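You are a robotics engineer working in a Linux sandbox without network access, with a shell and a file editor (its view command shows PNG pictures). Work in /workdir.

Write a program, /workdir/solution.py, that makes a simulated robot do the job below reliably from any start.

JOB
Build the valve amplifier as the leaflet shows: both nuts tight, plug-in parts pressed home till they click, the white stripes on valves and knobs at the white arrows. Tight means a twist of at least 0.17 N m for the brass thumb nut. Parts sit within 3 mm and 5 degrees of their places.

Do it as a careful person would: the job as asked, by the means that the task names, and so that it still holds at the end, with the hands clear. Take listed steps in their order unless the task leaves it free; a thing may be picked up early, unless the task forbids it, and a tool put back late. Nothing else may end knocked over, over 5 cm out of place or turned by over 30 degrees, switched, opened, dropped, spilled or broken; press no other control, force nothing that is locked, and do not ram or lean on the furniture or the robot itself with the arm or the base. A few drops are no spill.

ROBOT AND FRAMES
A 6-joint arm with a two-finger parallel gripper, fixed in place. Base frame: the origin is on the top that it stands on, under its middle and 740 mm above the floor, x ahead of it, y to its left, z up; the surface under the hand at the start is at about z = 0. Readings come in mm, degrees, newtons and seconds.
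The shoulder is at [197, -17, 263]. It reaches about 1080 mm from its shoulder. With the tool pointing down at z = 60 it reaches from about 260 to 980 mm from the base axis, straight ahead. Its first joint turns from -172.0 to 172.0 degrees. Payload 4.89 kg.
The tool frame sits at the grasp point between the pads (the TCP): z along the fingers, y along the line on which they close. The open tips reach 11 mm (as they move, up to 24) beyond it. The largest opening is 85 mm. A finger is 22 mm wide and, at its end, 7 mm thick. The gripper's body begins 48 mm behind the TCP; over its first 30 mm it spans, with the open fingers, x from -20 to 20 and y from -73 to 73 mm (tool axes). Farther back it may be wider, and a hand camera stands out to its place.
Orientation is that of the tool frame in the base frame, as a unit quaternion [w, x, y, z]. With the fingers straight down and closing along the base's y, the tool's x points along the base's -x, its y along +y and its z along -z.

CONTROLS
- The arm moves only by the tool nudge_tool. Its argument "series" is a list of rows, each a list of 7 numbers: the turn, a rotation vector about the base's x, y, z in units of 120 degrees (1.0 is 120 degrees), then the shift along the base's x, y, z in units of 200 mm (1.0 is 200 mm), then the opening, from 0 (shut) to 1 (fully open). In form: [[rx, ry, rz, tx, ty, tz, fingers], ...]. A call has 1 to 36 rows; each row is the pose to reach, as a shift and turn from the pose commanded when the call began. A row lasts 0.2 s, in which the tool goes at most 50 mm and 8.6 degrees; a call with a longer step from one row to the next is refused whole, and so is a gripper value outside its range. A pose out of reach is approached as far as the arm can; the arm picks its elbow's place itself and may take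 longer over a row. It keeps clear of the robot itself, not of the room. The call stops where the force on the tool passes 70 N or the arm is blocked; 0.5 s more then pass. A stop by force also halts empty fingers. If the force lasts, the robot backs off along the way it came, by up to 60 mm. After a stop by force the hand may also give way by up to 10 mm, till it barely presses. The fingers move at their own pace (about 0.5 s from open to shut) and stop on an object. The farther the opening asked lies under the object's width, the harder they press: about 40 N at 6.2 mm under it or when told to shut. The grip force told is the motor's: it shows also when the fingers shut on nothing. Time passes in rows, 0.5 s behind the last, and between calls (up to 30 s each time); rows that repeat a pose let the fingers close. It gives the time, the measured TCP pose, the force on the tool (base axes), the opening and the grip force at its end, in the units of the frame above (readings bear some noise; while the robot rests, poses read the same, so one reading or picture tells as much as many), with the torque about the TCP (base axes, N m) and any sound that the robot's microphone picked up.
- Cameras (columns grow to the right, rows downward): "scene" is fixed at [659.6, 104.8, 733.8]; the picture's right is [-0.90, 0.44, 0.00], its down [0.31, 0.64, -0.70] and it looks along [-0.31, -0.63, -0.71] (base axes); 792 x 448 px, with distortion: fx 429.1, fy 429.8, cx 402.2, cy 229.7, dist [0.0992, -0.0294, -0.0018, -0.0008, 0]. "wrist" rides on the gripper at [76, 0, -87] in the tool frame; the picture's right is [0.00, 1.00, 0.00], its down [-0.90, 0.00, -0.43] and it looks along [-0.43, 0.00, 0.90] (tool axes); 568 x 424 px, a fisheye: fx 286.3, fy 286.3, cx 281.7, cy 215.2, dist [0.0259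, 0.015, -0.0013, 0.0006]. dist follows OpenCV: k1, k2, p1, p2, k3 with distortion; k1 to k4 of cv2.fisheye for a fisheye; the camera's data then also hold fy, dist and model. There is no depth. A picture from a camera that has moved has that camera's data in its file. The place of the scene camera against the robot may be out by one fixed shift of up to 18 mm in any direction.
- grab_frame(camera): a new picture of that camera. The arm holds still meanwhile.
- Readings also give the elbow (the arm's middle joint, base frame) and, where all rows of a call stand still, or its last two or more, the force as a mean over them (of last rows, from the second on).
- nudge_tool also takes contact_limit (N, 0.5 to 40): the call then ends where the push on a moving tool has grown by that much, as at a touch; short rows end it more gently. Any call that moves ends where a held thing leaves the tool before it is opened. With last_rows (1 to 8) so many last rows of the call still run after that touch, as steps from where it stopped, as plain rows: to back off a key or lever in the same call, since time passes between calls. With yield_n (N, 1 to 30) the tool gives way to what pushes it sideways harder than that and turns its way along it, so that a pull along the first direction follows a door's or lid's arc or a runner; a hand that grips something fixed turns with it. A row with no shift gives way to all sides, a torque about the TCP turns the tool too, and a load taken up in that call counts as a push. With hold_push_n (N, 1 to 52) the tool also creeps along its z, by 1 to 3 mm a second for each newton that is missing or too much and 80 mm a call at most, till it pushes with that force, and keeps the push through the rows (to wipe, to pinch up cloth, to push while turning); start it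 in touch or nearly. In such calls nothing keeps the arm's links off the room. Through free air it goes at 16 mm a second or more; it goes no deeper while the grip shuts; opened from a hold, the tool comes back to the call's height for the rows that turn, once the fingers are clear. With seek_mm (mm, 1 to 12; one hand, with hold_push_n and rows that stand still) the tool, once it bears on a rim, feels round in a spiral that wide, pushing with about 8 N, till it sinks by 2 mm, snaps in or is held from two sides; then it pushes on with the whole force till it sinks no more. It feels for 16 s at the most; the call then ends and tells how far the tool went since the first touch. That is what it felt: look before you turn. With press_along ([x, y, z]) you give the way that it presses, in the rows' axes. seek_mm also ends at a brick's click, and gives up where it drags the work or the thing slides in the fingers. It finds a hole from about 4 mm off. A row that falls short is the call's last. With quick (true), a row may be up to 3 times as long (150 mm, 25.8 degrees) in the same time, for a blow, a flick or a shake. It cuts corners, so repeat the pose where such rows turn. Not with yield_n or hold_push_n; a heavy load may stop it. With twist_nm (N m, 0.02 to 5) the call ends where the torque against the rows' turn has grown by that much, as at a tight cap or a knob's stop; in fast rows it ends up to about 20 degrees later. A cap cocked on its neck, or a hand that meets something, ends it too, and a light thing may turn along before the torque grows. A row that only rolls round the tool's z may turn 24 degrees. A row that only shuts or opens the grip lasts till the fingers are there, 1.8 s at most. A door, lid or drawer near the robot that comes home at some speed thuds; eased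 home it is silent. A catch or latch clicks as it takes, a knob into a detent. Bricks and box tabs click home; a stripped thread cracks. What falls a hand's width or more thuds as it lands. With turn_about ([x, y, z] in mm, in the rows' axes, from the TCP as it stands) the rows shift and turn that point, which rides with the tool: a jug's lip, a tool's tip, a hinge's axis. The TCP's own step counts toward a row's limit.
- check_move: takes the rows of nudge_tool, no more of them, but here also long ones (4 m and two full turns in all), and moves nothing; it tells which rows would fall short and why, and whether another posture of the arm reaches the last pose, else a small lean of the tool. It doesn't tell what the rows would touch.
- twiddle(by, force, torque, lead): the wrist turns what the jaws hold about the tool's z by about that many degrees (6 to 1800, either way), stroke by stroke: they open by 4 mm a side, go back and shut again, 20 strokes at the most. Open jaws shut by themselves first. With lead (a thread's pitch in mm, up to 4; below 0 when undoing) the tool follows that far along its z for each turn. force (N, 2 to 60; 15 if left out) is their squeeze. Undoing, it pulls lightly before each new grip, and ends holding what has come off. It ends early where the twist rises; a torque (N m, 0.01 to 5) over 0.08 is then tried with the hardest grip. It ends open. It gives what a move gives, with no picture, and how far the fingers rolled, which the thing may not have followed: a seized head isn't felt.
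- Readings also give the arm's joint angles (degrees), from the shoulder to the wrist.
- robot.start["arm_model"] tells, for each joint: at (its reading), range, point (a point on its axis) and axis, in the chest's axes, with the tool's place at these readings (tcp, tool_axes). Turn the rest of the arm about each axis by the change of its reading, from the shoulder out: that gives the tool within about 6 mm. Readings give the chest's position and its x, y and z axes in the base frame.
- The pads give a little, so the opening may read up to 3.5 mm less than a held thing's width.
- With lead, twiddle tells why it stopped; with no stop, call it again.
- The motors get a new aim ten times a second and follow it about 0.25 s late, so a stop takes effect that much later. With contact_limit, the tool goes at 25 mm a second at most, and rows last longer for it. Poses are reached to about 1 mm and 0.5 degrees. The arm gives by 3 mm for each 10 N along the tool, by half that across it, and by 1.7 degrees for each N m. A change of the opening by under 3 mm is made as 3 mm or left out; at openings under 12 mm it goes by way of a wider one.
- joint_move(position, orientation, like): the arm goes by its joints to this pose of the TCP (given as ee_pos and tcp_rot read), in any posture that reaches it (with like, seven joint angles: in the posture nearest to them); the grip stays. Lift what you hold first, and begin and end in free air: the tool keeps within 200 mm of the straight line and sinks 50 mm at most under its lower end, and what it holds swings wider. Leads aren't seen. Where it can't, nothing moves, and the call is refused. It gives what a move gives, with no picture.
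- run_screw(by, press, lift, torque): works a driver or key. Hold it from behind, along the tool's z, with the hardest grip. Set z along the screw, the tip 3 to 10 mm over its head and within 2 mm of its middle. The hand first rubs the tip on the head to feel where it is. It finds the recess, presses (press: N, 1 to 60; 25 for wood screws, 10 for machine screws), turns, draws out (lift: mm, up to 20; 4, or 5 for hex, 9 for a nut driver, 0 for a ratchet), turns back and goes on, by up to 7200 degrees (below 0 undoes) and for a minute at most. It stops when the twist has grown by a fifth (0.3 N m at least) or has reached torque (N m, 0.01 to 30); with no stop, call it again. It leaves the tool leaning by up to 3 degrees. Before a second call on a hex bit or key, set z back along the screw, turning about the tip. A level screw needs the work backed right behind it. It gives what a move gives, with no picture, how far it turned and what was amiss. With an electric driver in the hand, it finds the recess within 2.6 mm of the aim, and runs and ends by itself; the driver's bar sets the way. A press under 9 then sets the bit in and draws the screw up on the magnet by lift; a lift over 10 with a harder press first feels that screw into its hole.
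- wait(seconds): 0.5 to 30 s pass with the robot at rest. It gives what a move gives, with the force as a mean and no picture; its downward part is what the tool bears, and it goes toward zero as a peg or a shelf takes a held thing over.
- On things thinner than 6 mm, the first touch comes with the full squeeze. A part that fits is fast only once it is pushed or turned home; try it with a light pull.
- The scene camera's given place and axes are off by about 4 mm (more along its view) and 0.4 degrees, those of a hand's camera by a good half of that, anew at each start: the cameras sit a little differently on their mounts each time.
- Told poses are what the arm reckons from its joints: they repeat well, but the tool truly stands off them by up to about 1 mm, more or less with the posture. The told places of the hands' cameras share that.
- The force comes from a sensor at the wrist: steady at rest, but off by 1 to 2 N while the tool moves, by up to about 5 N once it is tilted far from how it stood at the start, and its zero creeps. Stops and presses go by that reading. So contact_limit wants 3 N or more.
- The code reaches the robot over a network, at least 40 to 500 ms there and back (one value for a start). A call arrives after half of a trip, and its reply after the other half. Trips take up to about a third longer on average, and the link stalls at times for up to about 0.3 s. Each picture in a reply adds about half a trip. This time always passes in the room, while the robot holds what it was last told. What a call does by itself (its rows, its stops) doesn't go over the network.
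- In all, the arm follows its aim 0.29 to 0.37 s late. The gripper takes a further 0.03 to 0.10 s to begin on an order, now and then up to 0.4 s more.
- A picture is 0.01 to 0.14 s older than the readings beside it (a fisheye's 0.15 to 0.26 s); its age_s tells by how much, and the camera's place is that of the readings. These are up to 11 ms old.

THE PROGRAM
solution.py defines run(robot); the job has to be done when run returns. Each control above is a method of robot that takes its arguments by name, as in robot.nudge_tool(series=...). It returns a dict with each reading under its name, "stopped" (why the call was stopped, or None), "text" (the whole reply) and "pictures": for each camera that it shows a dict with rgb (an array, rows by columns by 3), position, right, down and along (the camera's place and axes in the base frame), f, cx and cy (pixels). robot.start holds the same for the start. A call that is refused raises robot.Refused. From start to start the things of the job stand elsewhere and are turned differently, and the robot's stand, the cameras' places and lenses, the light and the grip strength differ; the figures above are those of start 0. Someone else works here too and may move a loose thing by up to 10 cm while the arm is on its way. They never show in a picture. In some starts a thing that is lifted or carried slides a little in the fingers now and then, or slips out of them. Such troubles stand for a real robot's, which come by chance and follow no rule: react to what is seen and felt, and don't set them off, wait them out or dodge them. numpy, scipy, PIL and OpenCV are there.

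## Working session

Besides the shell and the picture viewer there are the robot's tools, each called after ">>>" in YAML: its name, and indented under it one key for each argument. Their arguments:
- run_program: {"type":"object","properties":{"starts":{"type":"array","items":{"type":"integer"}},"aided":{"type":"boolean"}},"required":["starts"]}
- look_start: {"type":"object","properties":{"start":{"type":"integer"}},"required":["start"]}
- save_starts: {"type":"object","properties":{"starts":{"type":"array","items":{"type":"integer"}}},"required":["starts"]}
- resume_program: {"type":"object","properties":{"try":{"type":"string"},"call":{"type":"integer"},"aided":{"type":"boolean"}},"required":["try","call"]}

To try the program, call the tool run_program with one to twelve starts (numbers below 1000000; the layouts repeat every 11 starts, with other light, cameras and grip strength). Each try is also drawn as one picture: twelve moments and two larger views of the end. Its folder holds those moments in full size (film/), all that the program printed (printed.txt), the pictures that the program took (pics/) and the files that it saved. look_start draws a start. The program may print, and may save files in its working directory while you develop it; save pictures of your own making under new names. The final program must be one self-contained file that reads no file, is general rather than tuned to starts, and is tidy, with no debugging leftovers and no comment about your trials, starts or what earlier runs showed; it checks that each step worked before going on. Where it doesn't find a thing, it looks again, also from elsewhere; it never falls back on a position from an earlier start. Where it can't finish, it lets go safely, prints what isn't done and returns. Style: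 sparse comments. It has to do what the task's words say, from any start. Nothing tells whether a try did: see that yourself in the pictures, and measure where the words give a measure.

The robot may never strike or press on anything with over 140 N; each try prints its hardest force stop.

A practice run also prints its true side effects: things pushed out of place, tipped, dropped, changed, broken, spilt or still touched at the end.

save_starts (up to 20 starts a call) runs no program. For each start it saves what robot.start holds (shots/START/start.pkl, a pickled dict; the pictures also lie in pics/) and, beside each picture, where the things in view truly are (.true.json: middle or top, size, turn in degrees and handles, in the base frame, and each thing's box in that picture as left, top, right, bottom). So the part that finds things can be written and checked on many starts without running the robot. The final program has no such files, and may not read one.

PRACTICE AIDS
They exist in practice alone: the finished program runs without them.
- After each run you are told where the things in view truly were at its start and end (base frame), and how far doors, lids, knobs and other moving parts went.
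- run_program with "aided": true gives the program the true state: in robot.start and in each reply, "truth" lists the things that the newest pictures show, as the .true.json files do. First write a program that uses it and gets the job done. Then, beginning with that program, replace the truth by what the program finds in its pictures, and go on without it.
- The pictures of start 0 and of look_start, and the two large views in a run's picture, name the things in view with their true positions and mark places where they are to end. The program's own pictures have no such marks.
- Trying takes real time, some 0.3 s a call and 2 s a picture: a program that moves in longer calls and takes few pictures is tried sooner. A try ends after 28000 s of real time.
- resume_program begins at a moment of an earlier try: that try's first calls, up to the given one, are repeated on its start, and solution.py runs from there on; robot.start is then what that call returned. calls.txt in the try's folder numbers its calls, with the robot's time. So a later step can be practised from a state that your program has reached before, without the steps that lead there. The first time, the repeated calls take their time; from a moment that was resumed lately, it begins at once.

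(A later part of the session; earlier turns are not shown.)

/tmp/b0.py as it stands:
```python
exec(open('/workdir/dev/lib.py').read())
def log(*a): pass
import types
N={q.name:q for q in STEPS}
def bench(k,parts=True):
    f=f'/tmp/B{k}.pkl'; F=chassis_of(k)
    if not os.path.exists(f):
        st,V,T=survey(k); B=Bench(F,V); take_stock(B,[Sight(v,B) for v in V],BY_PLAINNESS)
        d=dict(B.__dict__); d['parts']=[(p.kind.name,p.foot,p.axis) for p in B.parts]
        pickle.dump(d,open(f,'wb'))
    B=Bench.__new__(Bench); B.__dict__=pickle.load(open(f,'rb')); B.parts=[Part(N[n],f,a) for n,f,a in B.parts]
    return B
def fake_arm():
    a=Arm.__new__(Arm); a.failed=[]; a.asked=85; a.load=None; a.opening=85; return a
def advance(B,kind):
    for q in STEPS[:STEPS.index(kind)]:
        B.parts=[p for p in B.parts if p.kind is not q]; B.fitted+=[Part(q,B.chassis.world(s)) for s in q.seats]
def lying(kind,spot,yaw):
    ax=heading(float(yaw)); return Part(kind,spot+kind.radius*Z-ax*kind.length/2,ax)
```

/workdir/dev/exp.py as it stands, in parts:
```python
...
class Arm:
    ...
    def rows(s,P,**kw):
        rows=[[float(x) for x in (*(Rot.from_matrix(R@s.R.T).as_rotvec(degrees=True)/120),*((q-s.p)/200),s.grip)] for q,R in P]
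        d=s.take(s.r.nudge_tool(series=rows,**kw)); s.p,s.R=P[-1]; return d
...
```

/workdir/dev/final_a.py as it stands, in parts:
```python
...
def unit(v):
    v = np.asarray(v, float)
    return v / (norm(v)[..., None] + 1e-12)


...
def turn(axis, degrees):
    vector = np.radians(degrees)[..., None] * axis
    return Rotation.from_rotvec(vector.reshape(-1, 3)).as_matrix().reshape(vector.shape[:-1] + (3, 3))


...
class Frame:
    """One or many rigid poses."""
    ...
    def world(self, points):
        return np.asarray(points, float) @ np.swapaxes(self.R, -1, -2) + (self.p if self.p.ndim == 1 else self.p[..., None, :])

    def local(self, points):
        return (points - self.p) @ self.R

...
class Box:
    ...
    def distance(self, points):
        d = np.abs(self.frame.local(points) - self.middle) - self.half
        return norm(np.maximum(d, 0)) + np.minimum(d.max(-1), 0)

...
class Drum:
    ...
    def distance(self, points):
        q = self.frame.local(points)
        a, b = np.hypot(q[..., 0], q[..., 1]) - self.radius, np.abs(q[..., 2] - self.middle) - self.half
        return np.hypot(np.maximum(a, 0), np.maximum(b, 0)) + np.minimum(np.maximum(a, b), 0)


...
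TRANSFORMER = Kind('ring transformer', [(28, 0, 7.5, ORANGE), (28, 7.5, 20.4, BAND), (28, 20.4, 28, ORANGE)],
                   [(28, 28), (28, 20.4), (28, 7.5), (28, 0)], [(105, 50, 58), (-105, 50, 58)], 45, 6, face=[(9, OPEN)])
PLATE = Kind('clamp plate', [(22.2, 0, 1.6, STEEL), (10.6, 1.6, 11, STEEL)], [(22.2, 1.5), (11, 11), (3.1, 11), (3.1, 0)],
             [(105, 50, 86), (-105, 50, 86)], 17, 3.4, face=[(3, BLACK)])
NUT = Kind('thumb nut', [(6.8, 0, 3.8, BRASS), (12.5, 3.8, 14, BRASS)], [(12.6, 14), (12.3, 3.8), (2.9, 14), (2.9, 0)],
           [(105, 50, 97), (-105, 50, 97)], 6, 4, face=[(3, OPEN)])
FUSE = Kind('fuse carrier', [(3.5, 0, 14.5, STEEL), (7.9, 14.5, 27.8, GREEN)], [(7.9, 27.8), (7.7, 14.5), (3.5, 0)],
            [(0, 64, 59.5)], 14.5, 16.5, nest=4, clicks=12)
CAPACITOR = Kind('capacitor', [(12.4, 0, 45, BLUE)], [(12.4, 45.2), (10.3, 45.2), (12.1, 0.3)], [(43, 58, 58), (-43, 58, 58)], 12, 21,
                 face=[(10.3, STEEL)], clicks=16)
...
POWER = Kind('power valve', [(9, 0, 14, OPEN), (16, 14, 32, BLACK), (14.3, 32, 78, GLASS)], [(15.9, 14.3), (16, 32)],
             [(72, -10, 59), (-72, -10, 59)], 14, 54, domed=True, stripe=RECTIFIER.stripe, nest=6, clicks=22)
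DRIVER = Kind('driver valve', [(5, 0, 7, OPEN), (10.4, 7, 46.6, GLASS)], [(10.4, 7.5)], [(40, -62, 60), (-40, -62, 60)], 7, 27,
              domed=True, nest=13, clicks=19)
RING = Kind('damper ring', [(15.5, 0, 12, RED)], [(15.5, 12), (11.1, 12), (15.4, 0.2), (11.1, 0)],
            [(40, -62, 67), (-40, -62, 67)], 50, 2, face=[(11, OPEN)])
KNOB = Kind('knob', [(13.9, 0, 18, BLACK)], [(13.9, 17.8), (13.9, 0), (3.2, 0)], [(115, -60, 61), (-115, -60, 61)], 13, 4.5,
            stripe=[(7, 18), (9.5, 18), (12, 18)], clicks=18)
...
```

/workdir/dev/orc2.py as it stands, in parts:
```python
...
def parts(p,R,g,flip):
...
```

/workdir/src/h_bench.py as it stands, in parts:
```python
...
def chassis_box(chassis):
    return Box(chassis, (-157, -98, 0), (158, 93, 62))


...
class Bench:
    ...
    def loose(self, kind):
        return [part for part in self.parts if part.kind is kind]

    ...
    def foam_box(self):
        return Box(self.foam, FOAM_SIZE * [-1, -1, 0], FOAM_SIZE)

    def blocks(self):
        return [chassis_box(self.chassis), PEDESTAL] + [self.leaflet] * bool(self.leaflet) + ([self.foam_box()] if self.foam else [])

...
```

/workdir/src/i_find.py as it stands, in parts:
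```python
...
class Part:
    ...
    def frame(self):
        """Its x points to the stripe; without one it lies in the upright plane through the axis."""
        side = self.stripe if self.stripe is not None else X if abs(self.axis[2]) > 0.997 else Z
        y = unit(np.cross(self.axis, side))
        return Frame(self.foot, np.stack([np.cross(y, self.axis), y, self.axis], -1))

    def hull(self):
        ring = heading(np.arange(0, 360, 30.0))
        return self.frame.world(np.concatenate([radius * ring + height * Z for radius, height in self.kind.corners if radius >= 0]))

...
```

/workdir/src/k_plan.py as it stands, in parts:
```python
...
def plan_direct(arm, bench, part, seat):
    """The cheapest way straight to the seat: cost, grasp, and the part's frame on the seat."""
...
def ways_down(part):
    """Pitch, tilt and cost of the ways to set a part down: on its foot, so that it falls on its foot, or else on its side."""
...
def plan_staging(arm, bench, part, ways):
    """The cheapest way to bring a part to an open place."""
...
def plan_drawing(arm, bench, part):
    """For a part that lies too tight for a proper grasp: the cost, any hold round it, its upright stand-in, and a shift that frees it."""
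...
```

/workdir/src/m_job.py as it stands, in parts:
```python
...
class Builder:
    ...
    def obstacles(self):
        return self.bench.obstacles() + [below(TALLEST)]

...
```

```bash
cd /workdir; cat > /tmp/b5.py <<'E'
exec(open('/tmp/b0.py').read())
rng=np.random.default_rng(int(sys.argv[1])); arm=fake_arm(); t0=time.time()
REST={NUT:[0,33.7,90,180],PLATE:[0,180,141],TRANSFORMER:[0,90],CAPACITOR:[90],FUSE:[107,180],KNOB:[90,180],DRIVER:[90],RING:[0,90],POWER:[90]}
while time.time()-t0<520:
    k=rng.integers(11); B=bench(k); kind=list(REST)[rng.choice(9,p=np.array([4,3,2,1,1,1,1,1,1])/15)]; advance(B,kind)
    p0=B.loose(kind)[rng.integers(len(B.loose(kind)))]; B.parts.remove(p0)
    wall=chassis_box(B.chassis) if rng.random()<0.75 else B.foam_box()
    tilt=rng.choice(REST[kind]); ax=turn(Z,rng.uniform(0,360))@turn(Y,float(tilt))@Z
    p=Part(kind,p0.foot*[1,1,0],ax); p.foot[2]-=p.hull()[:,2].min()
    way=unit((wall.frame.world(wall.middle+wall.half*rng.uniform(-.8,.8,3))-p.middle)*[1,1,0])
    for _ in range(900):
        if min(b.distance(p.hull()+Z).min() for b in B.blocks())<-0.5: break
        p.foot+=way
    if min(o.distance(p.hull()).min() for o in B.obstacles() if isinstance(o,Drum))<0: continue
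    B.parts.append(p); t=time.time()
    c=plan_direct(arm,B,p,B.chassis@Frame(kind.seats[0],turn(Z,-90.)))[0] if p.upright and not kind.stripe else np.inf
    if not np.isfinite(c): c=plan_staging(arm,B,p,ways_down(p))[0]
    out=f'{k} {kind.name[:6]} tilt{tilt:.0f} at {B.chassis.local(p.middle).round()} ax {B.chassis.R.T@ax} proper {c:.0f} ({time.time()-t:.0f}s)'
    if c>25:
        t=time.time(); c,g,l,s=plan_drawing(arm,B,p); out+=f' DRAW {c:.1f} ({time.time()-t:.0f}s)'+('' if g is None else f' {g.rows.round()} w{g.width:.0f} gap{g.gap} {B.chassis.R.T@s}')
    print(out,flush=True)
E
(python3 /tmp/b5.py 1 > /tmp/b5a.txt 2>&1 &); python3 /tmp/b5.py 2 > /tmp/b5b.txt 2>&1; sleep 10; cat /tmp/b5?.txt | wc -l; grep -h -e DRAW -e rror -e Trace /tmp/b5?.txt | cut -c1-190
```

```text
743
5 power  tilt90 at [201.  30.  16.] ax [-0.25 -0.97  0.  ] proper inf (1s) DRAW inf (1s)
8 thumb  tilt180 at [ 73. 105.   7.] ax [-0. -0. -1.] proper inf (0s) DRAW 5.4 (1s) [82. 12. -8.  4.  0.  4.] w25 gap11.0 [-5.09 69.81  0.  ]
9 clamp  tilt141 at [-178.  -68.   11.] ax [-0.47  0.42 -0.78] proper inf (0s) DRAW 2.0 (2s) [ 8. 12. -2.  4.  0.  2.] w44 gap11.0 [-69.76   5.84   0.  ]
3 driver tilt90 at [-100.  175.   10.] ax [-0.94 -0.34  0.  ] proper inf (0s) DRAW inf (1s)
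1 thumb  tilt180 at [-168.  -47.    7.] ax [-0.  0. -1.] proper 48 (1s) DRAW 5.0 (1s) [90. 12. -8.  4.  0.  4.] w25 gap11.0 [-70.     0.04   0.  ]
8 thumb  tilt34 at [-11. 106.  10.] ax [-0.34 -0.44  0.83] proper inf (0s) DRAW 5.6 (1s) [82. 12. -7.  4.  0.  4.] w28 gap11.0 [-22.98  66.12   0.  ]
0 fuse c tilt180 at [165. -89.  14.] ax [ 0. -0. -1.] proper 38 (1s) DRAW 10.7 (1s) [ 0. 12. -6.  4.  0.  4.] w16 gap11.0 [69.89 -3.92  0.  ]
0 knob tilt180 at [ -22. -110.    9.] ax [ 0. -0. -1.] proper inf (0s) DRAW 5.4 (1s) [ 90. -12.   7.   4.   0.   4.] w28 gap11.0 [ -3.92 -69.89   0.  ]
2 clamp  tilt141 at [-171.   -4.   11.] ax [ 0.61 -0.17 -0.78] proper inf (0s) DRAW 7.6 (1s) [172.  12.  -6.   4.   0.   4.] w45 gap11.0 [-52.7   46.07   0.  ]
8 clamp  tilt141 at [173.  14.  11.] ax [-0.54 -0.33 -0.78] proper inf (0s) DRAW 5.0 (1s) [172. -12.   6.   4.   0.   4.] w45 gap11.0 [ 68.75 -13.15   0.  ]
0 thumb  tilt90 at [ 91. 101.  12.] ax [0.26 0.97 0.  ] proper inf (0s) DRAW 14.4 (1s) [90. 12. -6.  4.  0.  6.] w27 gap5.0 [ 3.92 69.89  0.  ]
1 thumb  tilt0 at [ -60. -110.    7.] ax [0. 0. 1.] proper inf (0s) DRAW 4.7 (1s) [180.  12.  -8.   4.   0.   4.] w25 gap11.0 [ -0.04 -70.     0.  ]
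10 thumb  tilt180 at [ 21. 104.   7.] ax [-0. -0. -1.] proper inf (0s) DRAW 9.3 (1s) [98. 12. -8.  4.  0.  4.] w25 gap11.0 [-58.21  38.88   0.  ]
3 thumb  tilt34 at [  -8. -112.   10.] ax [0.27 0.48 0.83] proper inf (0s) DRAW 12.5 (1s) [90. 32. -3.  8.  0.  3.] w28 gap11.0 [-69.81  -5.12   0.  ]
2 clamp  tilt141 at [  63. -119.   11.] ax [ 0.29 -0.56 -0.78] proper 27 (0s) DRAW 2.0 (2s) [262.  12.  -2.   4.   0.   2.] w45 gap11.0 [  4.69 -69.84   0.  ]
9 thumb  tilt180 at [  -9. -109.    7.] ax [-0.  0. -1.] proper inf (0s) DRAW 5.8 (1s) [98. 12. -8.  4.  0.  4.] w25 gap11.0 [ -5.84 -69.76   0.  ]
5 clamp  tilt141 at [-178.  -22.   11.] ax [-0.47  0.42 -0.78] proper inf (0s) DRAW 6.4 (2s) [90. 12. -2.  4.  0.  2.] w44 gap11.0 [-22.75  66.2    0.  ]
10 thumb  tilt90 at [ 41. 105.  12.] ax [-0.99 -0.14  0.  ] proper inf (0s) DRAW 8.6 (2s) [98. 12. -6.  4.  0.  4.] w16 gap11.0 [52.62 46.16  0.  ]
0 fuse c tilt180 at [ 156. -105.   14.] ax [-0. -0. -1.] proper 31 (1s) DRAW 5.8 (2s) [120. -12.   2.   4.   0.   2.] w16 gap11.0 [ 66.5  -21.87   0.  ]
10 clamp  tilt180 at [ 55. 114.   6.] ax [-0. -0. -1.] proper inf (0s) DRAW 4.0 (1s) [98. 12.  0.  4.  0.  1.] w44 gap11.0 [52.62 46.16  0.  ]
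2 thumb  tilt0 at [-169.  -38.    7.] ax [0. 0. 1.] proper inf (0s) DRAW 5.6 (1s) [172.  12.  -8.   4.   0.   4.] w25 gap11.0 [-69.84  -4.69   0.  ]
9 thumb  tilt90 at [ -39. -106.   12.] ax [0.12 0.99 0.  ] proper inf (0s) DRAW 12.0 (1s) [98. 22. -6.  6.  0.  5.] w27 gap11.0 [ 12.41 -68.89   0.  ]
5 thumb  tilt180 at [-169.  -13.    7.] ax [-0. -0. -1.] proper inf (0s) DRAW 7.3 (1s) [82. 12. -8.  4.  0.  4.] w25 gap11.0 [-69.83  -4.84   0.  ]
1 driver tilt90 at [272. -50.  10.] ax [-0.86  0.51  0.  ] proper inf (0s) DRAW inf (1s)
1 clamp  tilt141 at [-173.   24.   11.] ax [ 0.5   0.38 -0.78] proper inf (0s) DRAW 3.2 (1s) [90. 12. -2.  4.  0.  2.] w45 gap11.0 [-67.62 -18.08   0.  ]
0 clamp  tilt141 at [ 171. -266.   11.] ax [ 0.16 -0.61 -0.78] proper inf (0s) DRAW 12.6 (2s) [ 90. -12. -10.   4.   0.   6.] w44 gap5.0 [62.49 31.55  0.  ]
3 thumb  tilt0 at [  -7. -110.    7.] ax [0. 0. 1.] proper inf (0s) DRAW 7.2 (1s) [82. 12. -8.  4.  0.  4.] w25 gap11.0 [-45.75 -52.98   0.  ]
3 thumb  tilt34 at [  48. -110.   10.] ax [-0.55  0.05  0.83] proper inf (0s) DRAW 7.1 (1s) [82. 12. -7.  4.  0.  4.] w29 gap11.0 [ 39.34 -57.9    0.  ]
8 thumb  tilt0 at [ 45. 105.   7.] ax [0. 0. 1.] proper inf (0s) DRAW 6.2 (1s) [82. 12. -8.  4.  0.  4.] w25 gap11.0 [30.5  63.01  0.  ]
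4 fuse c tilt180 at [  12. -105.   14.] ax [-0.  0. -1.] proper inf (0s) DRAW 15.4 (2s) [105. -32.   6.   8.   0.   5.] w15 gap11.0 [-51.83 -47.05   0.  ]
7 thumb  tilt0 at [ 28. 105.   7.] ax [0. 0. 1.] proper inf (0s) DRAW 8.0 (2s) [218. -12.   8.   4.   0.   4.] w25 gap11.0 [53.08 45.64  0.  ]
9 damper tilt0 at [-36. 107.   6.] ax [0. 0. 1.] proper inf (0s) DRAW 16.0 (1s) [ 98. -12.  -0.   4.   0.   1.] w31 gap11.0 [68.89 12.41  0.  ]
6 clamp  tilt141 at [-179.   54.   11.] ax [-0.43 -0.46 -0.78] proper inf (0s) DRAW 1.6 (2s) [90. 12.  2.  4.  0.  1.] w44 gap11.0 [-69.99   1.39   0.  ]
3 damper tilt90 at [ 14. 103.  15.] ax [ 0.33 -0.94  0.  ] proper inf (0s) DRAW 10.9 (1s) [ 82. -12.   6.   4.   0.   4.] w33 gap11.0 [-5.12 69.81  0.  ]
8 clamp  tilt180 at [  9. 114.   6.] ax [-0.  0. -1.] proper inf (0s) DRAW 6.3 (1s) [82. 12.  0.  4.  0.  1.] w44 gap11.0 [-63.01  30.5    0.  ]
5 clamp  tilt180 at [-178.  -24.    6.] ax [ 0.  0. -1.] proper inf (0s) DRAW 4.1 (1s) [82. 12.  0.  4.  0.  1.] w44 gap11.0 [-68.71  13.4    0.  ]
0 thumb  tilt90 at [133. 104.  12.] ax [-0.96  0.27  0.  ] proper inf (0s) DRAW 7.5 (1s) [90. 12. -6.  4.  0.  4.] w19 gap11.0 [-31.55  62.49   0.  ]
2 capaci tilt90 at [-171.  -66.   12.] ax [-0.16 -0.99  0.  ] proper inf (0s) DRAW 4.8 (1s) [180.  12.  -6.   4.   0.   4.] w49 gap11.0 [-69.84  -4.69   0.  ]
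6 thumb  tilt90 at [-170.  -47.   12.] ax [ 0.71 -0.71  0.  ] proper inf (0s) DRAW 4.7 (1s) [90. 12. -6.  4.  0.  4.] w28 gap11.0 [-69.99   1.39   0.  ]
5 thumb  tilt34 at [-125. -111.   10.] ax [0.34 0.44 0.83] proper inf (0s) DRAW 6.0 (1s) [172.  12.  -7.   4.   0.   4.] w28 gap11.0 [-30.73 -62.9    0.  ]
10 clamp  tilt180 at [-10. 114.   6.] ax [-0.  0. -1.] proper inf (0s) DRAW 3.8 (1s) [98. 12.  0.  4.  0.  1.] w44 gap11.0 [-46.16  52.62   0.  ]
1 clamp  tilt141 at [  55. -119.   11.] ax [-0.62 -0.08 -0.78] proper inf (0s) DRAW 1.6 (2s) [180.  12.   2.   4.   0.   1.] w41 gap11.0 [ -0.04 -70.     0.  ]
0 power  tilt90 at [   4. -115.   16.] ax [ 1.   -0.04  0.  ] proper inf (1s) DRAW inf (1s)
4 clamp  tilt141 at [129. 113.  11.] ax [ 0.15  0.61 -0.78] proper inf (0s) DRAW 4.6 (2s) [105.  12.  -2.   4.   0.   2.] w45 gap11.0 [62.24 32.03  0.  ]
9 driver tilt90 at [ -7. 112.  10.] ax [0.86 0.51 0.  ] proper 33 (1s) DRAW 7.9 (3s) [ 98. -12.   3.   4.   0.   2.] w55 gap11.0 [68.89 12.41  0.  ]
9 power  tilt90 at [-136.  288.   16.] ax [0.07 1.   0.  ] proper inf (1s) DRAW inf (1s)
0 driver tilt90 at [  86. -395.   10.] ax [-0.36 -0.93  0.  ] proper inf (0s) DRAW inf (1s)
0 driver tilt90 at [  93. -397.   10.] ax [-0.1 -1.   0. ] proper inf (0s) DRAW inf (1s)
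4 fuse c tilt107 at [ -73. -105.   12.] ax [ 0.87 -0.39 -0.29] proper inf (0s) DRAW 11.9 (1s) [105. -12.   7.   4.   0.   4.] w32 gap11.0 [-21.36 -66.66   0.  ]
9 clamp  tilt180 at [-179.   -1.    6.] ax [ 0. -0. -1.] proper inf (0s) DRAW 1.4 (1s) [ 8. 12.  0.  4.  0.  1.] w44 gap11.0 [-69.76   5.84   0.  ]
2 power  tilt90 at [232.  20.  16.] ax [ 0.46 -0.89  0.  ] proper inf (1s) DRAW inf (1s)
1 damper tilt90 at [167. -90.  15.] ax [-0.96 -0.27  0.  ] proper inf (0s) DRAW 3.1 (2s) [ 68. -12.   2.   4.   0.   2.] w32 gap11.0 [ 60.6  -35.03   0.  ]
9 driver tilt90 at [-37. 119.  10.] ax [-0.32 -0.95  0.  ] proper 26 (1s) DRAW 10.6 (3s) [ 82. -12.  -5.   4.   0.   2.] w25 gap11.0 [23.69 65.87  0.  ]
10 fuse c tilt180 at [ -71. -105.   14.] ax [-0.  0. -1.] proper inf (0s) DRAW 17.2 (2s) [ 90. -32.   6.   8.   0.   5.] w16 gap11.0 [-62.78 -30.97   0.  ]
2 clamp  tilt141 at [  69. -115.   11.] ax [ 0.42  0.47 -0.78] proper inf (0s) DRAW 4.3 (2s) [262.  12.  -6.   4.   0.   4.] w45 gap11.0 [  4.69 -69.84   0.  ]
5 knob tilt90 at [ 136. -114.   14.] ax [-0.88 -0.48  0.  ] proper inf (0s) DRAW 4.3 (2s) [180.  12.  -6.   4.   0.   4.] w28 gap11.0 [  4.84 -69.83   0.  ]
7 driver tilt90 at [ 145. -144.   10.] ax [0.94 0.34 0.  ] proper inf (0s) DRAW inf (1s)
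7 thumb  tilt180 at [ 84. 104.   7.] ax [ 0. -0. -1.] proper inf (0s) DRAW 6.6 (1s) [218. -12.   8.   4.   0.   4.] w25 gap11.0 [23.15 66.06  0.  ]
7 thumb  tilt34 at [ 64. 106.  10.] ax [-0.48 -0.29  0.83] proper inf (0s) DRAW 6.8 (2s) [218. -12.   7.   4.   0.   4.] w29 gap11.0 [39.46 57.82  0.  ]
3 clamp  tilt180 at [ -42. -119.    6.] ax [ 0. -0. -1.] proper inf (0s) DRAW 8.0 (1s) [90. 12.  0.  4.  0.  3.] w44 gap5.0 [-45.75 -52.98   0.  ]
4 fuse c tilt107 at [  27. -111.   12.] ax [-0.85  0.45 -0.29] proper inf (0s) DRAW 8.4 (2s) [105. -12.   7.   4.   0.   4.] w32 gap11.0 [ 58.86 -37.89   0.  ]
6 knob tilt90 at [173. -64.  14.] ax [ 0.73 -0.68  0.  ] proper inf (0s) DRAW 5.0 (2s) [ 90. -12.   2.   4.   0.   2.] w33 gap11.0 [ 59.91 -36.2    0.  ]
0 fuse c tilt180 at [  97. -105.   14.] ax [ 0.  0. -1.] proper inf (0s) DRAW inf (1s)
7 knob tilt180 at [ 106. -279.    9.] ax [-0.  0. -1.] proper 25 (1s) DRAW 7.1 (2s) [135.   0.  -8.   2.   0.   3.] w27 gap11.0 [-23.15 -66.06   0.  ]
1 driver tilt90 at [195. -17.  10.] ax [-0.97  0.25  0.  ] proper 31 (2s) DRAW inf (1s)
2 thumb  tilt0 at [-168.   -2.    7.] ax [0. 0. 1.] proper inf (0s) DRAW 6.0 (1s) [172.  12.  -8.   4.   0.   4.] w25 gap11.0 [-69.84  -4.69   0.  ]
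8 driver tilt90 at [  59. -113.   10.] ax [-0.95 -0.31  0.  ] proper inf (0s) DRAW 8.3 (2s) [ 82. -12.   7.   4.   0.   4.] w57 gap11.0 [ 63.01 -30.5    0.  ]
10 clamp  tilt141 at [-75. 109.  11.] ax [-0.41 -0.48 -0.78] proper inf (0s) DRAW 4.5 (2s) [98. 12. -6.  4.  0.  4.] w44 gap11.0 [-13.66  68.65   0.  ]
7 thumb  tilt90 at [ 94. 101.  12.] ax [0.46 0.89 0.  ] proper inf (0s) DRAW 12.0 (1s) [218. -22.   6.   6.   0.   5.] w29 gap11.0 [ 5.26 69.8   0.  ]
10 thumb  tilt34 at [-66. 106.  10.] ax [ 0.25 -0.5   0.83] proper inf (0s) DRAW 5.3 (1s) [98. 12. -7.  4.  0.  4.] w27 gap11.0 [-13.66  68.65   0.  ]
7 thumb  tilt180 at [ 27. 105.   7.] ax [-0.  0. -1.] proper inf (0s) DRAW 7.9 (1s) [218. -12.   8.   4.   0.   4.] w25 gap11.0 [53.08 45.64  0.  ]
9 clamp  tilt141 at [ -11. -120.   11.] ax [-0.58 -0.24 -0.78] proper inf (0s) DRAW 1.7 (2s) [98. 12. -2.  4.  0.  2.] w42 gap11.0 [ -5.84 -69.76   0.  ]
8 fuse c tilt180 at [ 158. -104.   14.] ax [ 0.  0. -1.] proper 29 (1s) DRAW 4.8 (2s) [120. -12.   2.   4.   0.   2.] w16 gap11.0 [ 63.01 -30.5    0.  ]
1 driver tilt90 at [206.  -1.  10.] ax [-0.59  0.81  0.  ] proper inf (0s) DRAW inf (1s)
7 clamp  tilt141 at [ 57. 115.  11.] ax [-0.59  0.22 -0.78] proper inf (0s) DRAW 3.0 (2s) [210. -12.   2.   4.   0.   2.] w42 gap11.0 [39.46 57.82  0.  ]
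0 damper tilt90 at [ -71. -113.   15.] ax [-0.94 -0.33  0.  ] proper inf (0s) DRAW 4.5 (2s) [ 90. -12.   6.   4.   0.   4.] w23 gap11.0 [ -3.92 -69.89   0.  ]
5 fuse c tilt107 at [190. -34.  12.] ax [-0.01  0.96 -0.29] proper 37 (0s) DRAW 9.3 (2s) [112. -12.  -5.   4.   0.   2.] w32 gap11.0 [ 22.75 -66.2    0.  ]
7 damper tilt0 at [173.  -1.   6.] ax [0. 0. 1.] proper inf (0s) DRAW 9.6 (1s) [128. -12.  -0.   4.   0.   1.] w31 gap11.0 [69.8  -5.26  0.  ]
8 clamp  tilt141 at [173.  18.  11.] ax [-0.57  0.28 -0.78] proper inf (0s) DRAW 5.8 (1s) [172. -12.   6.   4.   0.   4.] w45 gap11.0 [ 63.01 -30.5    0.  ]
2 thumb  tilt34 at [-170.   -7.   10.] ax [0.5  0.24 0.83] proper inf (0s) DRAW 5.6 (1s) [172.  12.  -7.   4.   0.   4.] w28 gap11.0 [-69.84  -4.69   0.  ]
2 thumb  tilt0 at [-109. -110.    7.] ax [0. 0. 1.] proper inf (0s) DRAW 5.6 (1s) [262.  12.  -8.   4.   0.   4.] w25 gap11.0 [  4.69 -69.84   0.  ]
8 driver tilt90 at [ 186. -275.   10.] ax [0.01 1.   0.  ] proper inf (0s) DRAW inf (0s)
9 thumb  tilt90 at [  -2. -107.   12.] ax [0.21 0.98 0.  ] proper inf (0s) DRAW 10.0 (1s) [98. 12. -6.  4.  0.  4.] w28 gap11.0 [ -5.84 -69.76   0.  ]
2 thumb  tilt0 at [ -75. -110.    7.] ax [0. 0. 1.] proper inf (0s) DRAW 5.9 (1s) [262.  12.  -8.   4.   0.   4.] w25 gap11.0 [  4.69 -69.84   0.  ]
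4 thumb  tilt90 at [ 82. 106.  12.] ax [-0.76 -0.65  0.  ] proper inf (0s) DRAW 7.4 (1s) [105.  12.  -6.   4.   0.   4.] w27 gap11.0 [51.83 47.05  0.  ]
3 thumb  tilt90 at [   2. -109.   12.] ax [0.5  0.87 0.  ] proper inf (0s) DRAW 14.7 (1s) [90. 12. -6.  4.  0.  4.] w29 gap11.0 [-69.81  -5.12   0.  ]
4 damper tilt90 at [174. -35.  15.] ax [0.26 0.96 0.  ] proper inf (0s) DRAW 4.4 (2s) [15. 12. -6.  4.  0.  4.] w18 gap11.0 [69.92 -3.38  0.  ]
1 thumb  tilt34 at [ -79. -109.   10.] ax [ 0.53 -0.16  0.83] proper inf (0s) DRAW 5.9 (1s) [180.  12.  -7.   4.   0.   4.] w28 gap11.0 [ -0.04 -70.     0.  ]
10 clamp  tilt180 at [-42. 114.   6.] ax [-0.  0. -1.] proper inf (0s) DRAW 2.5 (1s) [98. 12.  0.  4.  0.  1.] w44 gap11.0 [-30.97  62.78   0.  ]
7 damper tilt0 at [173.   9.   6.] ax [0. 0. 1.] proper inf (0s) DRAW 9.7 (1s) [128. -12.  -0.   4.   0.   1.] w31 gap11.0 [69.8  -5.26  0.  ]
10 power  tilt90 at [  31. -201.   16.] ax [-0.49 -0.87  0.  ] proper inf (1s) DRAW inf (1s)
10 thumb  tilt0 at [-82. 105.   7.] ax [0. 0. 1.] proper inf (0s) DRAW 5.6 (1s) [98. 12. -8.  4.  0.  4.] w25 gap11.0 [ 4.57 69.85  0.  ]
3 thumb  tilt180 at [  66. -110.    7.] ax [-0.  0. -1.] proper inf (0s) DRAW 5.9 (1s) [82. 12. -8.  4.  0.  4.] w25 gap11.0 [ 23.01 -66.11   0.  ]
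5 damper tilt90 at [-172.  -88.   15.] ax [-0.56  0.83  0.  ] proper inf (0s) DRAW 2.9 (2s) [90. 12. -2.  4.  0.  2.] w26 gap11.0 [-69.83  -4.84   0.  ]
8 fuse c tilt180 at [ 204. -201.   14.] ax [ 0.  0. -1.] proper inf (0s) DRAW 11.5 (1s) [82.  0. -8.  2.  0.  3.] w16 gap11.0 [30.5  63.01  0.  ]
3 fuse c tilt107 at [-66. 158.  12.] ax [-0.95  0.11 -0.29] proper inf (0s) DRAW 19.3 (1s) [150.  12.  -7.   4.   0.   6.] w24 gap5.0 [69.81  5.12  0.  ]
1 driver tilt90 at [177. -81.  10.] ax [-0.71 -0.7   0.  ] proper 32 (1s) DRAW 4.5 (3s) [ 90. -12.  -1.   4.   0.   1.] w47 gap11.0 [ 18.08 -67.62   0.  ]
8 clamp  tilt180 at [ 93. 115.   6.] ax [ 0.  0. -1.] proper inf (0s) DRAW 3.6 (1s) [90. 12.  0.  4.  0.  1.] w44 gap11.0 [45.77 52.96  0.  ]
7 capaci tilt90 at [-102.  110.   12.] ax [ 0.97 -0.25  0.  ] proper inf (0s) DRAW 3.6 (1s) [218. -12.   2.   4.   0.   2.] w50 gap11.0 [ 5.26 69.8   0.  ]
5 thumb  tilt0 at [-169.   20.    7.] ax [0. 0. 1.] proper inf (0s) DRAW 7.3 (1s) [82. 12. -8.  4.  0.  4.] w25 gap11.0 [-66.2  -22.75   0.  ]
5 clamp  tilt141 at [-177.  -16.   11.] ax [-0.55  0.31 -0.78] proper inf (0s) DRAW 4.6 (2s) [82. 12. -2.  4.  0.  2.] w45 gap11.0 [-68.71  13.4    0.  ]
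4 fuse c tilt180 at [  37. -252.   14.] ax [-0.  0. -1.] proper 31 (0s) DRAW 8.7 (1s) [180.  45.  -2.  10.   0.   4.] w16 gap11.0 [-68.41 -14.83   0.  ]
9 thumb  tilt0 at [ -28. -110.    7.] ax [0. 0. 1.] proper inf (0s) DRAW 5.4 (1s) [98. 12. -8.  4.  0.  4.] w25 gap11.0 [ -5.84 -69.76   0.  ]
10 thumb  tilt180 at [-96. 104.   7.] ax [ 0.  0. -1.] proper inf (0s) DRAW 5.9 (1s) [98. 12. -8.  4.  0.  4.] w25 gap11.0 [ 4.57 69.85  0.  ]
0 damper tilt90 at [  64. -114.   15.] ax [ 0.97 -0.25  0.  ] proper inf (0s) DRAW 4.4 (2s) [ 90. -12.   6.   4.   0.   4.] w18 gap11.0 [ -3.92 -69.89   0.  ]
1 power  tilt90 at [323. 186.  16.] ax [0.65 0.76 0.  ] proper 29 (2s) DRAW 15.5 (0s) [98. 32. -4.  8.  0.  7.] w75 gap5.0 [-67.62 -18.08   0.  ]
< truncated lines 108-373 >
...2.  -7.   4.   0.   4.] w31 gap11.0 [-69.85   4.57   0.  ]
5 damper tilt0 at [106. 108.   6.] ax [0. 0. 1.] proper inf (0s) DRAW 11.1 (1s) [172. -12.  -0.   4.   0.   1.] w31 gap11.0 [-39.11  58.06   0.  ]
7 clamp  tilt141 at [ 24. 114.  11.] ax [-0.62 -0.08 -0.78] proper inf (0s) DRAW 4.5 (2s) [218. -12.   2.   4.   0.   2.] w41 gap11.0 [53.08 45.64  0.  ]
0 thumb  tilt180 at [-42. 104.   7.] ax [ 0.  0. -1.] proper inf (0s) DRAW 7.2 (1s) [90. 12. -8.  4.  0.  4.] w25 gap11.0 [38.34 58.57  0.  ]
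2 clamp  tilt180 at [-178.  -10.    6.] ax [ 0.  0. -1.] proper inf (0s) DRAW 4.1 (1s) [172.  12.   0.   4.   0.   1.] w44 gap11.0 [-52.7   46.07   0.  ]
10 thumb  tilt0 at [-62. 105.   7.] ax [0. 0. 1.] proper inf (0s) DRAW 5.6 (1s) [98. 12. -8.  4.  0.  4.] w25 gap11.0 [-13.66  68.65   0.  ]
4 damper tilt0 at [  -9. -112.    6.] ax [0. 0. 1.] proper inf (0s) DRAW 10.5 (1s) [105. -12.  -0.   4.   0.   1.] w30 gap11.0 [-21.36 -66.66   0.  ]
0 thumb  tilt180 at [-20. 105.   7.] ax [-0. -0. -1.] proper inf (0s) DRAW 7.2 (1s) [90. 12. -8.  4.  0.  4.] w25 gap11.0 [38.34 58.57  0.  ]
0 driver tilt90 at [ 119. -282.   10.] ax [ 0.6 -0.8  0. ] proper inf (0s) DRAW inf (1s)
1 thumb  tilt0 at [ -61. -110.    7.] ax [0. 0. 1.] proper inf (0s) DRAW 4.9 (1s) [180.  12.  -8.   4.   0.   4.] w25 gap11.0 [ -0.04 -70.     0.  ]
2 driver tilt90 at [257. -15.  10.] ax [-0.92 -0.39  0.  ] proper inf (0s) DRAW inf (1s)
7 thumb  tilt90 at [ 62. 104.  12.] ax [-1.    0.02  0.  ] proper inf (0s) DRAW 8.3 (2s) [218. -12.   6.   4.   0.   4.] w16 gap11.0 [23.15 66.06  0.  ]
3 fuse c tilt180 at [  7. 100.  14.] ax [-0.  0. -1.] proper inf (0s) DRAW 15.5 (2s) [ 82. -32.   6.   8.   0.   5.] w16 gap11.0 [30.47 63.02  0.  ]
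3 ring t tilt90 at [-196.  103.   28.] ax [-0.34 -0.94  0.  ] proper inf (0s) DRAW 8.7 (2s) [188.  22.  17.   6.   0.   5.] w53 gap11.0 [-30.47 -63.02   0.  ]
5 thumb  tilt34 at [-169.  -21.   10.] ax [-0.38  0.4   0.83] proper inf (0s) DRAW 8.2 (1s) [82. 12. -7.  4.  0.  4.] w28 gap11.0 [-68.71  13.4    0.  ]
8 fuse c tilt180 at [ 140. -105.   14.] ax [-0. -0. -1.] proper inf (0s) DRAW 14.3 (1s) [ 90. -32.   6.   8.   0.   5.] w16 gap11.0 [ 63.01 -30.5    0.  ]
10 thumb  tilt0 at [-82. 105.   7.] ax [0. 0. 1.] proper inf (0s) DRAW 5.6 (1s) [98. 12. -8.  4.  0.  4.] w25 gap11.0 [ 4.57 69.85  0.  ]
5 capaci tilt90 at [-173.   25.   12.] ax [ 0.22 -0.98  0.  ] proper inf (0s) DRAW 4.1 (1s) [82. 12. -2.  4.  0.  2.] w50 gap11.0 [-69.83  -4.84   0.  ]
8 power  tilt90 at [ 304. -290.   16.] ax [-0.21 -0.98  0.  ] proper 27 (1s) DRAW inf (0s)
9 damper tilt0 at [ 55. 108.   6.] ax [0. 0. 1.] proper inf (0s) DRAW 13.0 (1s) [ 98. -12.  -0.   4.   0.   1.] w31 gap11.0 [63.33 29.82  0.  ]
9 driver tilt90 at [-64. 239.  10.] ax [-0.83 -0.56  0.  ] proper inf (0s) DRAW inf (1s)
10 thumb  tilt34 at [-78. 105.  10.] ax [-0.53 -0.16  0.83] proper inf (0s) DRAW 6.6 (1s) [98. 12. -7.  4.  0.  4.] w28 gap11.0 [ 4.57 69.85  0.  ]
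7 thumb  tilt180 at [-20. 104.   7.] ax [ 0. -0. -1.] proper inf (0s) DRAW 7.7 (1s) [218. -12.   8.   4.   0.   4.] w25 gap11.0 [-45.64  53.08   0.  ]
2 clamp  tilt141 at [ 149. -112.   11.] ax [ 0.2   0.6  -0.78] proper inf (0s) DRAW 2.8 (3s) [285.  12.   2.   4.   0.   1.] w45 gap11.0 [-46.07 -52.7    0.  ]
2 ring t tilt90 at [-57. 123.  28.] ax [-0.76  0.65  0.  ] proper inf (0s) DRAW 4.1 (2s) [262.   0.   0.   2.   0.   0.] w56 gap11.0 [46.07 52.7   0.  ]
0 thumb  tilt0 at [-72. 104.   7.] ax [0. 0. 1.] proper inf (0s) DRAW 8.1 (1s) [90. 12. -8.  4.  0.  4.] w25 gap11.0 [52.19 46.65  0.  ]
9 thumb  tilt180 at [  64. -110.    7.] ax [-0. -0. -1.] proper inf (0s) DRAW 5.2 (1s) [98. 12. -8.  4.  0.  4.] w25 gap11.0 [ -5.84 -69.76   0.  ]
3 thumb  tilt180 at [  70. -109.    7.] ax [-0. -0. -1.] proper inf (0s) DRAW 6.5 (1s) [82. 12. -8.  4.  0.  4.] w25 gap11.0 [ 23.01 -66.11   0.  ]
6 driver tilt90 at [291. -10.  10.] ax [ 0.37 -0.93  0.  ] proper inf (0s) DRAW inf (1s)
7 thumb  tilt180 at [ -6. 105.   7.] ax [ 0.  0. -1.] proper inf (0s) DRAW 8.8 (1s) [218. -12.   8.   4.   0.   4.] w25 gap11.0 [-57.82  39.46   0.  ]
1 thumb  tilt0 at [-169.  -46.    7.] ax [0. 0. 1.] proper inf (0s) DRAW 4.8 (1s) [90. 12. -8.  4.  0.  4.] w25 gap11.0 [-70.     0.04   0.  ]
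4 fuse c tilt107 at [ -92. -109.   12.] ax [ 0.9   0.33 -0.29] proper inf (0s) DRAW 6.9 (1s) [105. -12.   7.   4.   0.   4.] w32 gap11.0 [ -3.38 -69.92   0.  ]
0 thumb  tilt34 at [112. 105.  10.] ax [ 0.55 -0.05  0.83] proper inf (0s) DRAW 6.3 (1s) [90. 12. -7.  4.  0.  4.] w29 gap11.0 [-14.31  68.52   0.  ]
8 thumb  tilt34 at [ 76. 106.  10.] ax [ 0.44 -0.33  0.83] proper inf (0s) DRAW 5.4 (1s) [82. 12. -7.  4.  0.  4.] w28 gap11.0 [-5.09 69.81  0.  ]
7 damper tilt90 at [174.   2.  15.] ax [ 0.53 -0.85  0.  ] proper inf (0s) DRAW 4.6 (2s) [128. -12.   6.   4.   0.   4.] w25 gap11.0 [69.8  -5.26  0.  ]
1 ring t tilt90 at [-188.  -33.   28.] ax [-0.37 -0.93  0.  ] proper inf (0s) DRAW 1.0 (2s) [90.  0.  0.  2.  0.  0.] w47 gap11.0 [-60.6   35.03   0.  ]
10 thumb  tilt180 at [-167.   95.    7.] ax [-0. -0. -1.] proper 31 (2s) DRAW 1.2 (2s) [150.  12.   1.   4.   0.   1.] w25 gap11.0 [-66.29  22.49   0.  ]
8 ring t tilt90 at [-32. 122.  28.] ax [0.98 0.2  0.  ] proper inf (0s) DRAW 4.1 (3s) [82.  0.  0.  2.  0.  0.] w41 gap11.0 [-52.96  45.77   0.  ]
4 thumb  tilt0 at [123. 104.   7.] ax [0. 0. 1.] proper inf (0s) DRAW 6.6 (1s) [105.  12.  -8.   4.   0.   4.] w24 gap11.0 [21.36 66.66  0.  ]
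1 power  tilt90 at [261.  10.  16.] ax [-0.68 -0.73  0.  ] proper inf (1s) DRAW inf (1s)
3 thumb  tilt90 at [  52. -106.   12.] ax [-0.18 -0.98  0.  ] proper inf (0s) DRAW 14.2 (1s) [82. 22. -6.  6.  0.  5.] w26 gap11.0 [ 39.34 -57.9    0.  ]
7 thumb  tilt34 at [ 66. 105.  10.] ax [-0.38  0.4   0.83] proper inf (0s) DRAW 7.7 (2s) [218. -12.   7.   4.   0.   4.] w28 gap11.0 [39.46 57.82  0.  ]
1 clamp  tilt180 at [-178.   50.    6.] ax [-0. -0. -1.] proper inf (0s) DRAW 1.8 (1s) [90. 12.  0.  4.  0.  1.] w44 gap11.0 [-60.64 -34.97   0.  ]
0 fuse c tilt180 at [  77. -105.   14.] ax [ 0.  0. -1.] proper inf (0s) DRAW inf (1s)
7 fuse c tilt107 at [ 208. -107.   12.] ax [ 0.53 -0.8  -0.29] proper inf (0s) DRAW 1.3 (2s) [172. -12.  -1.   4.   0.   1.] w32 gap11.0 [68.79 12.98  0.  ]
8 thumb  tilt90 at [ 24. 102.  12.] ax [-0.57  0.82  0.  ] proper inf (0s) DRAW 11.6 (1s) [82. 12. -6.  4.  0.  4.] w28 gap11.0 [30.5  63.01  0.  ]
10 thumb  tilt34 at [ 11. 105.  10.] ax [-0.52 -0.2   0.83] proper inf (0s) DRAW 8.9 (2s) [98. 12. -7.  4.  0.  4.] w28 gap11.0 [-46.16  52.62   0.  ]
3 damper tilt90 at [-164.   96.   15.] ax [-0.99 -0.15  0.  ] proper inf (0s) DRAW inf (1s)
8 thumb  tilt180 at [ 42. 105.   7.] ax [-0.  0. -1.] proper inf (0s) DRAW 6.1 (1s) [82. 12. -8.  4.  0.  4.] w25 gap11.0 [30.5  63.01  0.  ]
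3 thumb  tilt180 at [ -16. -110.    7.] ax [ 0.  0. -1.] proper inf (0s) DRAW 6.6 (1s) [82. 12. -8.  4.  0.  4.] w25 gap11.0 [-30.47 -63.02   0.  ]
9 damper tilt0 at [ 13. 107.   6.] ax [0. 0. 1.] proper inf (0s) DRAW 12.3 (1s) [ 98. -12.  -0.   4.   0.   1.] w31 gap11.0 [-12.41  68.89   0.  ]
5 knob tilt90 at [174. -91.  14.] ax [0.46 0.89 0.  ] proper inf (0s) DRAW 3.4 (2s) [ 75. -12.   2.   4.   0.   2.] w25 gap11.0 [69.83  4.84  0.  ]
2 driver tilt90 at [255.   3.  10.] ax [-0.97  0.25  0.  ] proper inf (0s) DRAW inf (1s)
5 damper tilt90 at [154. 106.  15.] ax [ 0.98 -0.19  0.  ] proper inf (0s) DRAW 5.8 (2s) [150.   0.   4.   2.   0.   1.] w20 gap11.0 [13.4  68.71  0.  ]
1 thumb  tilt0 at [ -42. -110.    7.] ax [0. 0. 1.] proper inf (0s) DRAW 4.7 (1s) [180.  12.  -8.   4.   0.   4.] w25 gap11.0 [ -0.04 -70.     0.  ]
4 thumb  tilt0 at [ 16. 105.   7.] ax [0. 0. 1.] proper inf (0s) DRAW 5.3 (1s) [105.  12.  -8.   4.   0.   4.] w24 gap11.0 [ 3.38 69.92  0.  ]
6 driver tilt90 at [204. -16.  10.] ax [-0.99 -0.14  0.  ] proper inf (0s) DRAW inf (1s)
10 power  tilt90 at [  98. -144.   16.] ax [-0.15 -0.99  0.  ] proper 29 (1s) DRAW inf (1s)
7 knob tilt180 at [   9. -111.    9.] ax [-0.  0. -1.] proper inf (0s) DRAW 4.9 (1s) [218.  12.  -7.   4.   0.   4.] w28 gap11.0 [ -5.26 -69.8    0.  ]
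3 damper tilt90 at [-172.  -26.   15.] ax [-0.68  0.73  0.  ] proper inf (0s) DRAW 8.9 (2s) [352.  12.  -2.   4.   0.   2.] w31 gap11.0 [-57.9  -39.34   0.  ]
8 clamp  tilt180 at [ 30. 114.   6.] ax [-0. -0. -1.] proper inf (0s) DRAW 6.8 (1s) [82. 12.  0.  4.  0.  1.] w44 gap11.0 [-63.01  30.5    0.  ]
6 thumb  tilt34 at [-132. -109.   10.] ax [-0.55  0.01  0.83] proper inf (0s) DRAW 6.2 (1s) [180.  12.  -7.   4.   0.   4.] w29 gap11.0 [-19.46 -67.24   0.  ]
1 ring t tilt90 at [-187.   21.   28.] ax [ 0.3  -0.95  0.  ] proper inf (0s) DRAW 1.0 (2s) [90.  0.  0.  2.  0.  0.] w44 gap11.0 [-67.62 -18.08   0.  ]
3 power  tilt90 at [-304.  229.   16.] ax [0.31 0.95 0.  ] proper inf (1s) DRAW inf (0s)
9 thumb  tilt180 at [ -27. -109.    7.] ax [ 0.  0. -1.] proper inf (0s) DRAW 5.5 (1s) [98. 12. -8.  4.  0.  4.] w25 gap11.0 [ -5.84 -69.76   0.  ]
0 thumb  tilt0 at [ 35. 105.   7.] ax [0. 0. 1.] proper inf (0s) DRAW 6.7 (1s) [90. 12. -8.  4.  0.  4.] w25 gap11.0 [38.34 58.57  0.  ]
1 clamp  tilt180 at [-178.   58.    6.] ax [ 0.  0. -1.] proper inf (0s) DRAW 2.1 (1s) [90. 12.  0.  4.  0.  1.] w44 gap11.0 [-60.64 -34.97   0.  ]
7 knob tilt180 at [  86. -111.    9.] ax [-0. -0. -1.] proper inf (0s) DRAW 14.6 (2s) [218.  12.  -3.   4.   0.   2.] w28 gap11.0 [-68.79 -12.98   0.  ]
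8 clamp  tilt180 at [ 14. 114.   6.] ax [-0.  0. -1.] proper inf (0s) DRAW 6.4 (2s) [82. 12.  0.  4.  0.  1.] w44 gap11.0 [-63.01  30.5    0.  ]
6 fuse c tilt180 at [ 119. -105.   14.] ax [ 0.  0. -1.] proper inf (0s) DRAW 12.7 (2s) [180.  32.  -6.   8.   0.   5.] w16 gap11.0 [ -1.39 -69.99   0.  ]
6 thumb  tilt180 at [-169.  -50.    7.] ax [ 0.  0. -1.] proper inf (1s) DRAW 4.9 (1s) [90. 12. -8.  4.  0.  4.] w25 gap11.0 [-69.99   1.39   0.  ]
6 fuse c tilt180 at [ -51. -105.   14.] ax [-0.  0. -1.] proper inf (0s) DRAW inf (1s)
6 knob tilt180 at [171. -57.   9.] ax [-0. -0. -1.] proper 32 (1s) DRAW 5.4 (2s) [ 90. -12.   7.   4.   0.   4.] w28 gap11.0 [ 59.91 -36.2    0.  ]
5 clamp  tilt141 at [-178.  -15.   11.] ax [ 0.1   0.62 -0.78] proper inf (0s) DRAW 6.2 (2s) [82. 12. -2.  4.  0.  2.] w41 gap11.0 [-39.11  58.06   0.  ]
7 clamp  tilt180 at [ 40. 114.   6.] ax [ 0. -0. -1.] proper inf (0s) DRAW 4.2 (1s) [218. -12.  -0.   4.   0.   1.] w44 gap11.0 [53.08 45.64  0.  ]
6 driver tilt90 at [255.  30.  10.] ax [-0.89  0.46  0.  ] proper inf (0s) DRAW inf (1s)
4 clamp  tilt141 at [ 151. -221.   11.] ax [ 0.09 -0.62 -0.78] proper inf (0s) DRAW 5.6 (2s) [90. 45. -1. 10.  0.  4.] w45 gap11.0 [51.83 47.05  0.  ]
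2 thumb  tilt34 at [  16. -110.   10.] ax [ 0.49 -0.26  0.83] proper inf (0s) DRAW 6.1 (2s) [262.  12.  -7.   4.   0.   4.] w29 gap11.0 [  4.69 -69.84   0.  ]
10 power  tilt90 at [  16. -134.   16.] ax [-0.81  0.58  0.  ] proper inf (1s) DRAW 10.1 (1s) [105. -12.  -7.   4.   0.   4.] w76 gap5.0 [69.85 -4.57  0.  ]
6 clamp  tilt180 at [-103. -119.    6.] ax [-0. -0. -1.] proper inf (0s) DRAW 10.2 (1s) [195.  12.   0.   4.   0.   1.] w43 gap11.0 [-50.47 -48.51   0.  ]
5 clamp  tilt141 at [-178.   48.   11.] ax [-0.14 -0.61 -0.78] proper inf (0s) DRAW 4.7 (2s) [90. 12. -2.  4.  0.  2.] w42 gap11.0 [-39.11  58.06   0.  ]
4 clamp  tilt141 at [140. 115.  11.] ax [-0.61  0.15 -0.78] proper inf (0s) DRAW 2.9 (1s) [105.  12.   2.   4.   0.   1.] w41 gap11.0 [62.24 32.03  0.  ]
2 thumb  tilt0 at [ -25. -110.    7.] ax [0. 0. 1.] proper inf (0s) DRAW 6.0 (1s) [262.  12.  -8.   4.   0.   4.] w25 gap11.0 [  4.69 -69.84   0.  ]
6 fuse c tilt107 at [  33. -109.   12.] ax [-0.9   0.33 -0.29] proper inf (0s) DRAW 6.6 (1s) [180.  12.  -7.   4.   0.   4.] w32 gap11.0 [ 16.77 -67.96   0.  ]
2 damper tilt90 at [  40. -114.   15.] ax [-0.86  0.52  0.  ] proper inf (0s) DRAW 4.5 (3s) [262.  12.  -6.   4.   0.   4.] w25 gap11.0 [  4.69 -69.84   0.  ]
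6 clamp  tilt141 at [-156.  115.   11.] ax [ 0.54  0.32 -0.78] proper inf (0s) DRAW 0.9 (2s) [38.  0.  0.  2.  0.  0.] w41 gap11.0 [-59.91  36.2    0.  ]
10 clamp  tilt180 at [-22. 115.   6.] ax [-0.  0. -1.] proper inf (0s) DRAW 3.1 (1s) [98. 12.  0.  4.  0.  1.] w44 gap11.0 [-46.16  52.62   0.  ]
2 thumb  tilt34 at [ -97. -111.   10.] ax [-0.37  0.41  0.83] proper inf (0s) DRAW 5.6 (2s) [262.  12.  -7.   4.   0.   4.] w28 gap11.0 [  4.69 -69.84   0.  ]
8 fuse c tilt107 at [  64. -111.   12.] ax [-0.51 -0.81 -0.29] proper inf (0s) DRAW inf (1s)
3 knob tilt90 at [ 23. 108.  14.] ax [-0.71  0.7   0.  ] proper inf (0s) DRAW 4.7 (2s) [ 82. -12.   6.   4.   0.   4.] w32 gap11.0 [-5.12 69.81  0.  ]
9 thumb  tilt34 at [ -11. -110.   10.] ax [-0.4  -0.38  0.83] proper inf (0s) DRAW 6.1 (1s) [98. 12. -7.  4.  0.  4.] w28 gap11.0 [ -5.84 -69.76   0.  ]
0 damper tilt90 at [ -15. -113.   15.] ax [-0.84 -0.54  0.  ] proper inf (0s) DRAW 4.5 (2s) [ 90. -12.   6.   4.   0.   4.] w28 gap11.0 [ -3.92 -69.89   0.  ]
9 thumb  tilt34 at [  38. -110.   10.] ax [ 0.53 -0.18  0.83] proper inf (0s) DRAW 6.2 (1s) [98. 12. -7.  4.  0.  4.] w29 gap11.0 [ -5.84 -69.76   0.  ]
3 thumb  tilt90 at [  -4. -109.   12.] ax [0.49 0.87 0.  ] proper inf (0s) DRAW 9.5 (1s) [82. 12. -6.  4.  0.  4.] w29 gap11.0 [-45.75 -52.98   0.  ]
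7 power  tilt90 at [ 155. -193.   16.] ax [-0.93  0.37  0.  ] proper inf (1s) DRAW inf (1s)
9 driver tilt90 at [-65. 155.  10.] ax [-0.78 -0.63  0.  ] proper inf (0s) DRAW 15.6 (2s) [150. -12.  -9.   4.   0.   4.] w57 gap11.0 [68.89 12.41  0.  ]
1 driver tilt90 at [213. -51.  10.] ax [-0.34 -0.94  0.  ] proper 27 (2s) DRAW inf (1s)
4 thumb  tilt90 at [ 67. 106.  12.] ax [ 0.92 -0.4   0.  ] proper inf (0s) DRAW 6.0 (2s) [105.  12.  -6.   4.   0.   4.] w22 gap11.0 [-32.03  62.24   0.  ]
4 thumb  tilt90 at [116. 105.  12.] ax [ 0.73 -0.68  0.  ] proper inf (0s) DRAW 6.9 (1s) [105.  12.  -6.   4.   0.   4.] w27 gap11.0 [37.89 58.86  0.  ]
8 damper tilt0 at [  -1. -112.    6.] ax [0. 0. 1.] proper inf (0s) DRAW 12.0 (1s) [ 82. -12.  -0.   4.   0.   1.] w31 gap11.0 [-30.5  -63.01   0.  ]
7 clamp  tilt180 at [ 70. 114.   6.] ax [ 0. -0. -1.] proper inf (0s) DRAW 2.7 (1s) [218. -12.  -0.   4.   0.   1.] w44 gap11.0 [39.46 57.82  0.  ]
5 thumb  tilt0 at [-169.  -81.    7.] ax [0. 0. 1.] proper inf (0s) DRAW 7.8 (1s) [90. 12. -8.  4.  0.  4.] w25 gap11.0 [-13.4  -68.71   0.  ]
7 damper tilt0 at [172.  15.   6.] ax [0. 0. 1.] proper inf (0s) DRAW 10.1 (1s) [128. -12.  -0.   4.   0.   1.] w31 gap11.0 [69.8  -5.26  0.  ]
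6 driver tilt90 at [254.  26.  10.] ax [-0.95  0.32  0.  ] proper inf (0s) DRAW inf (1s)
8 knob tilt180 at [ -21. -111.    9.] ax [-0.  0. -1.] proper 34 (1s) DRAW 5.0 (2s) [ 82. -12.   7.   4.   0.   4.] w28 gap11.0 [  5.09 -69.81   0.  ]
4 fuse c tilt107 at [  17. -307.   12.] ax [-0.04  0.96 -0.29] proper inf (0s) DRAW 14.4 (1s) [180.  12.  -7.   4.   0.   4.] w32 gap11.0 [-58.86  37.89   0.  ]
3 damper tilt0 at [-61. 108.   6.] ax [0. 0. 1.] proper inf (0s) DRAW inf (1s)
```

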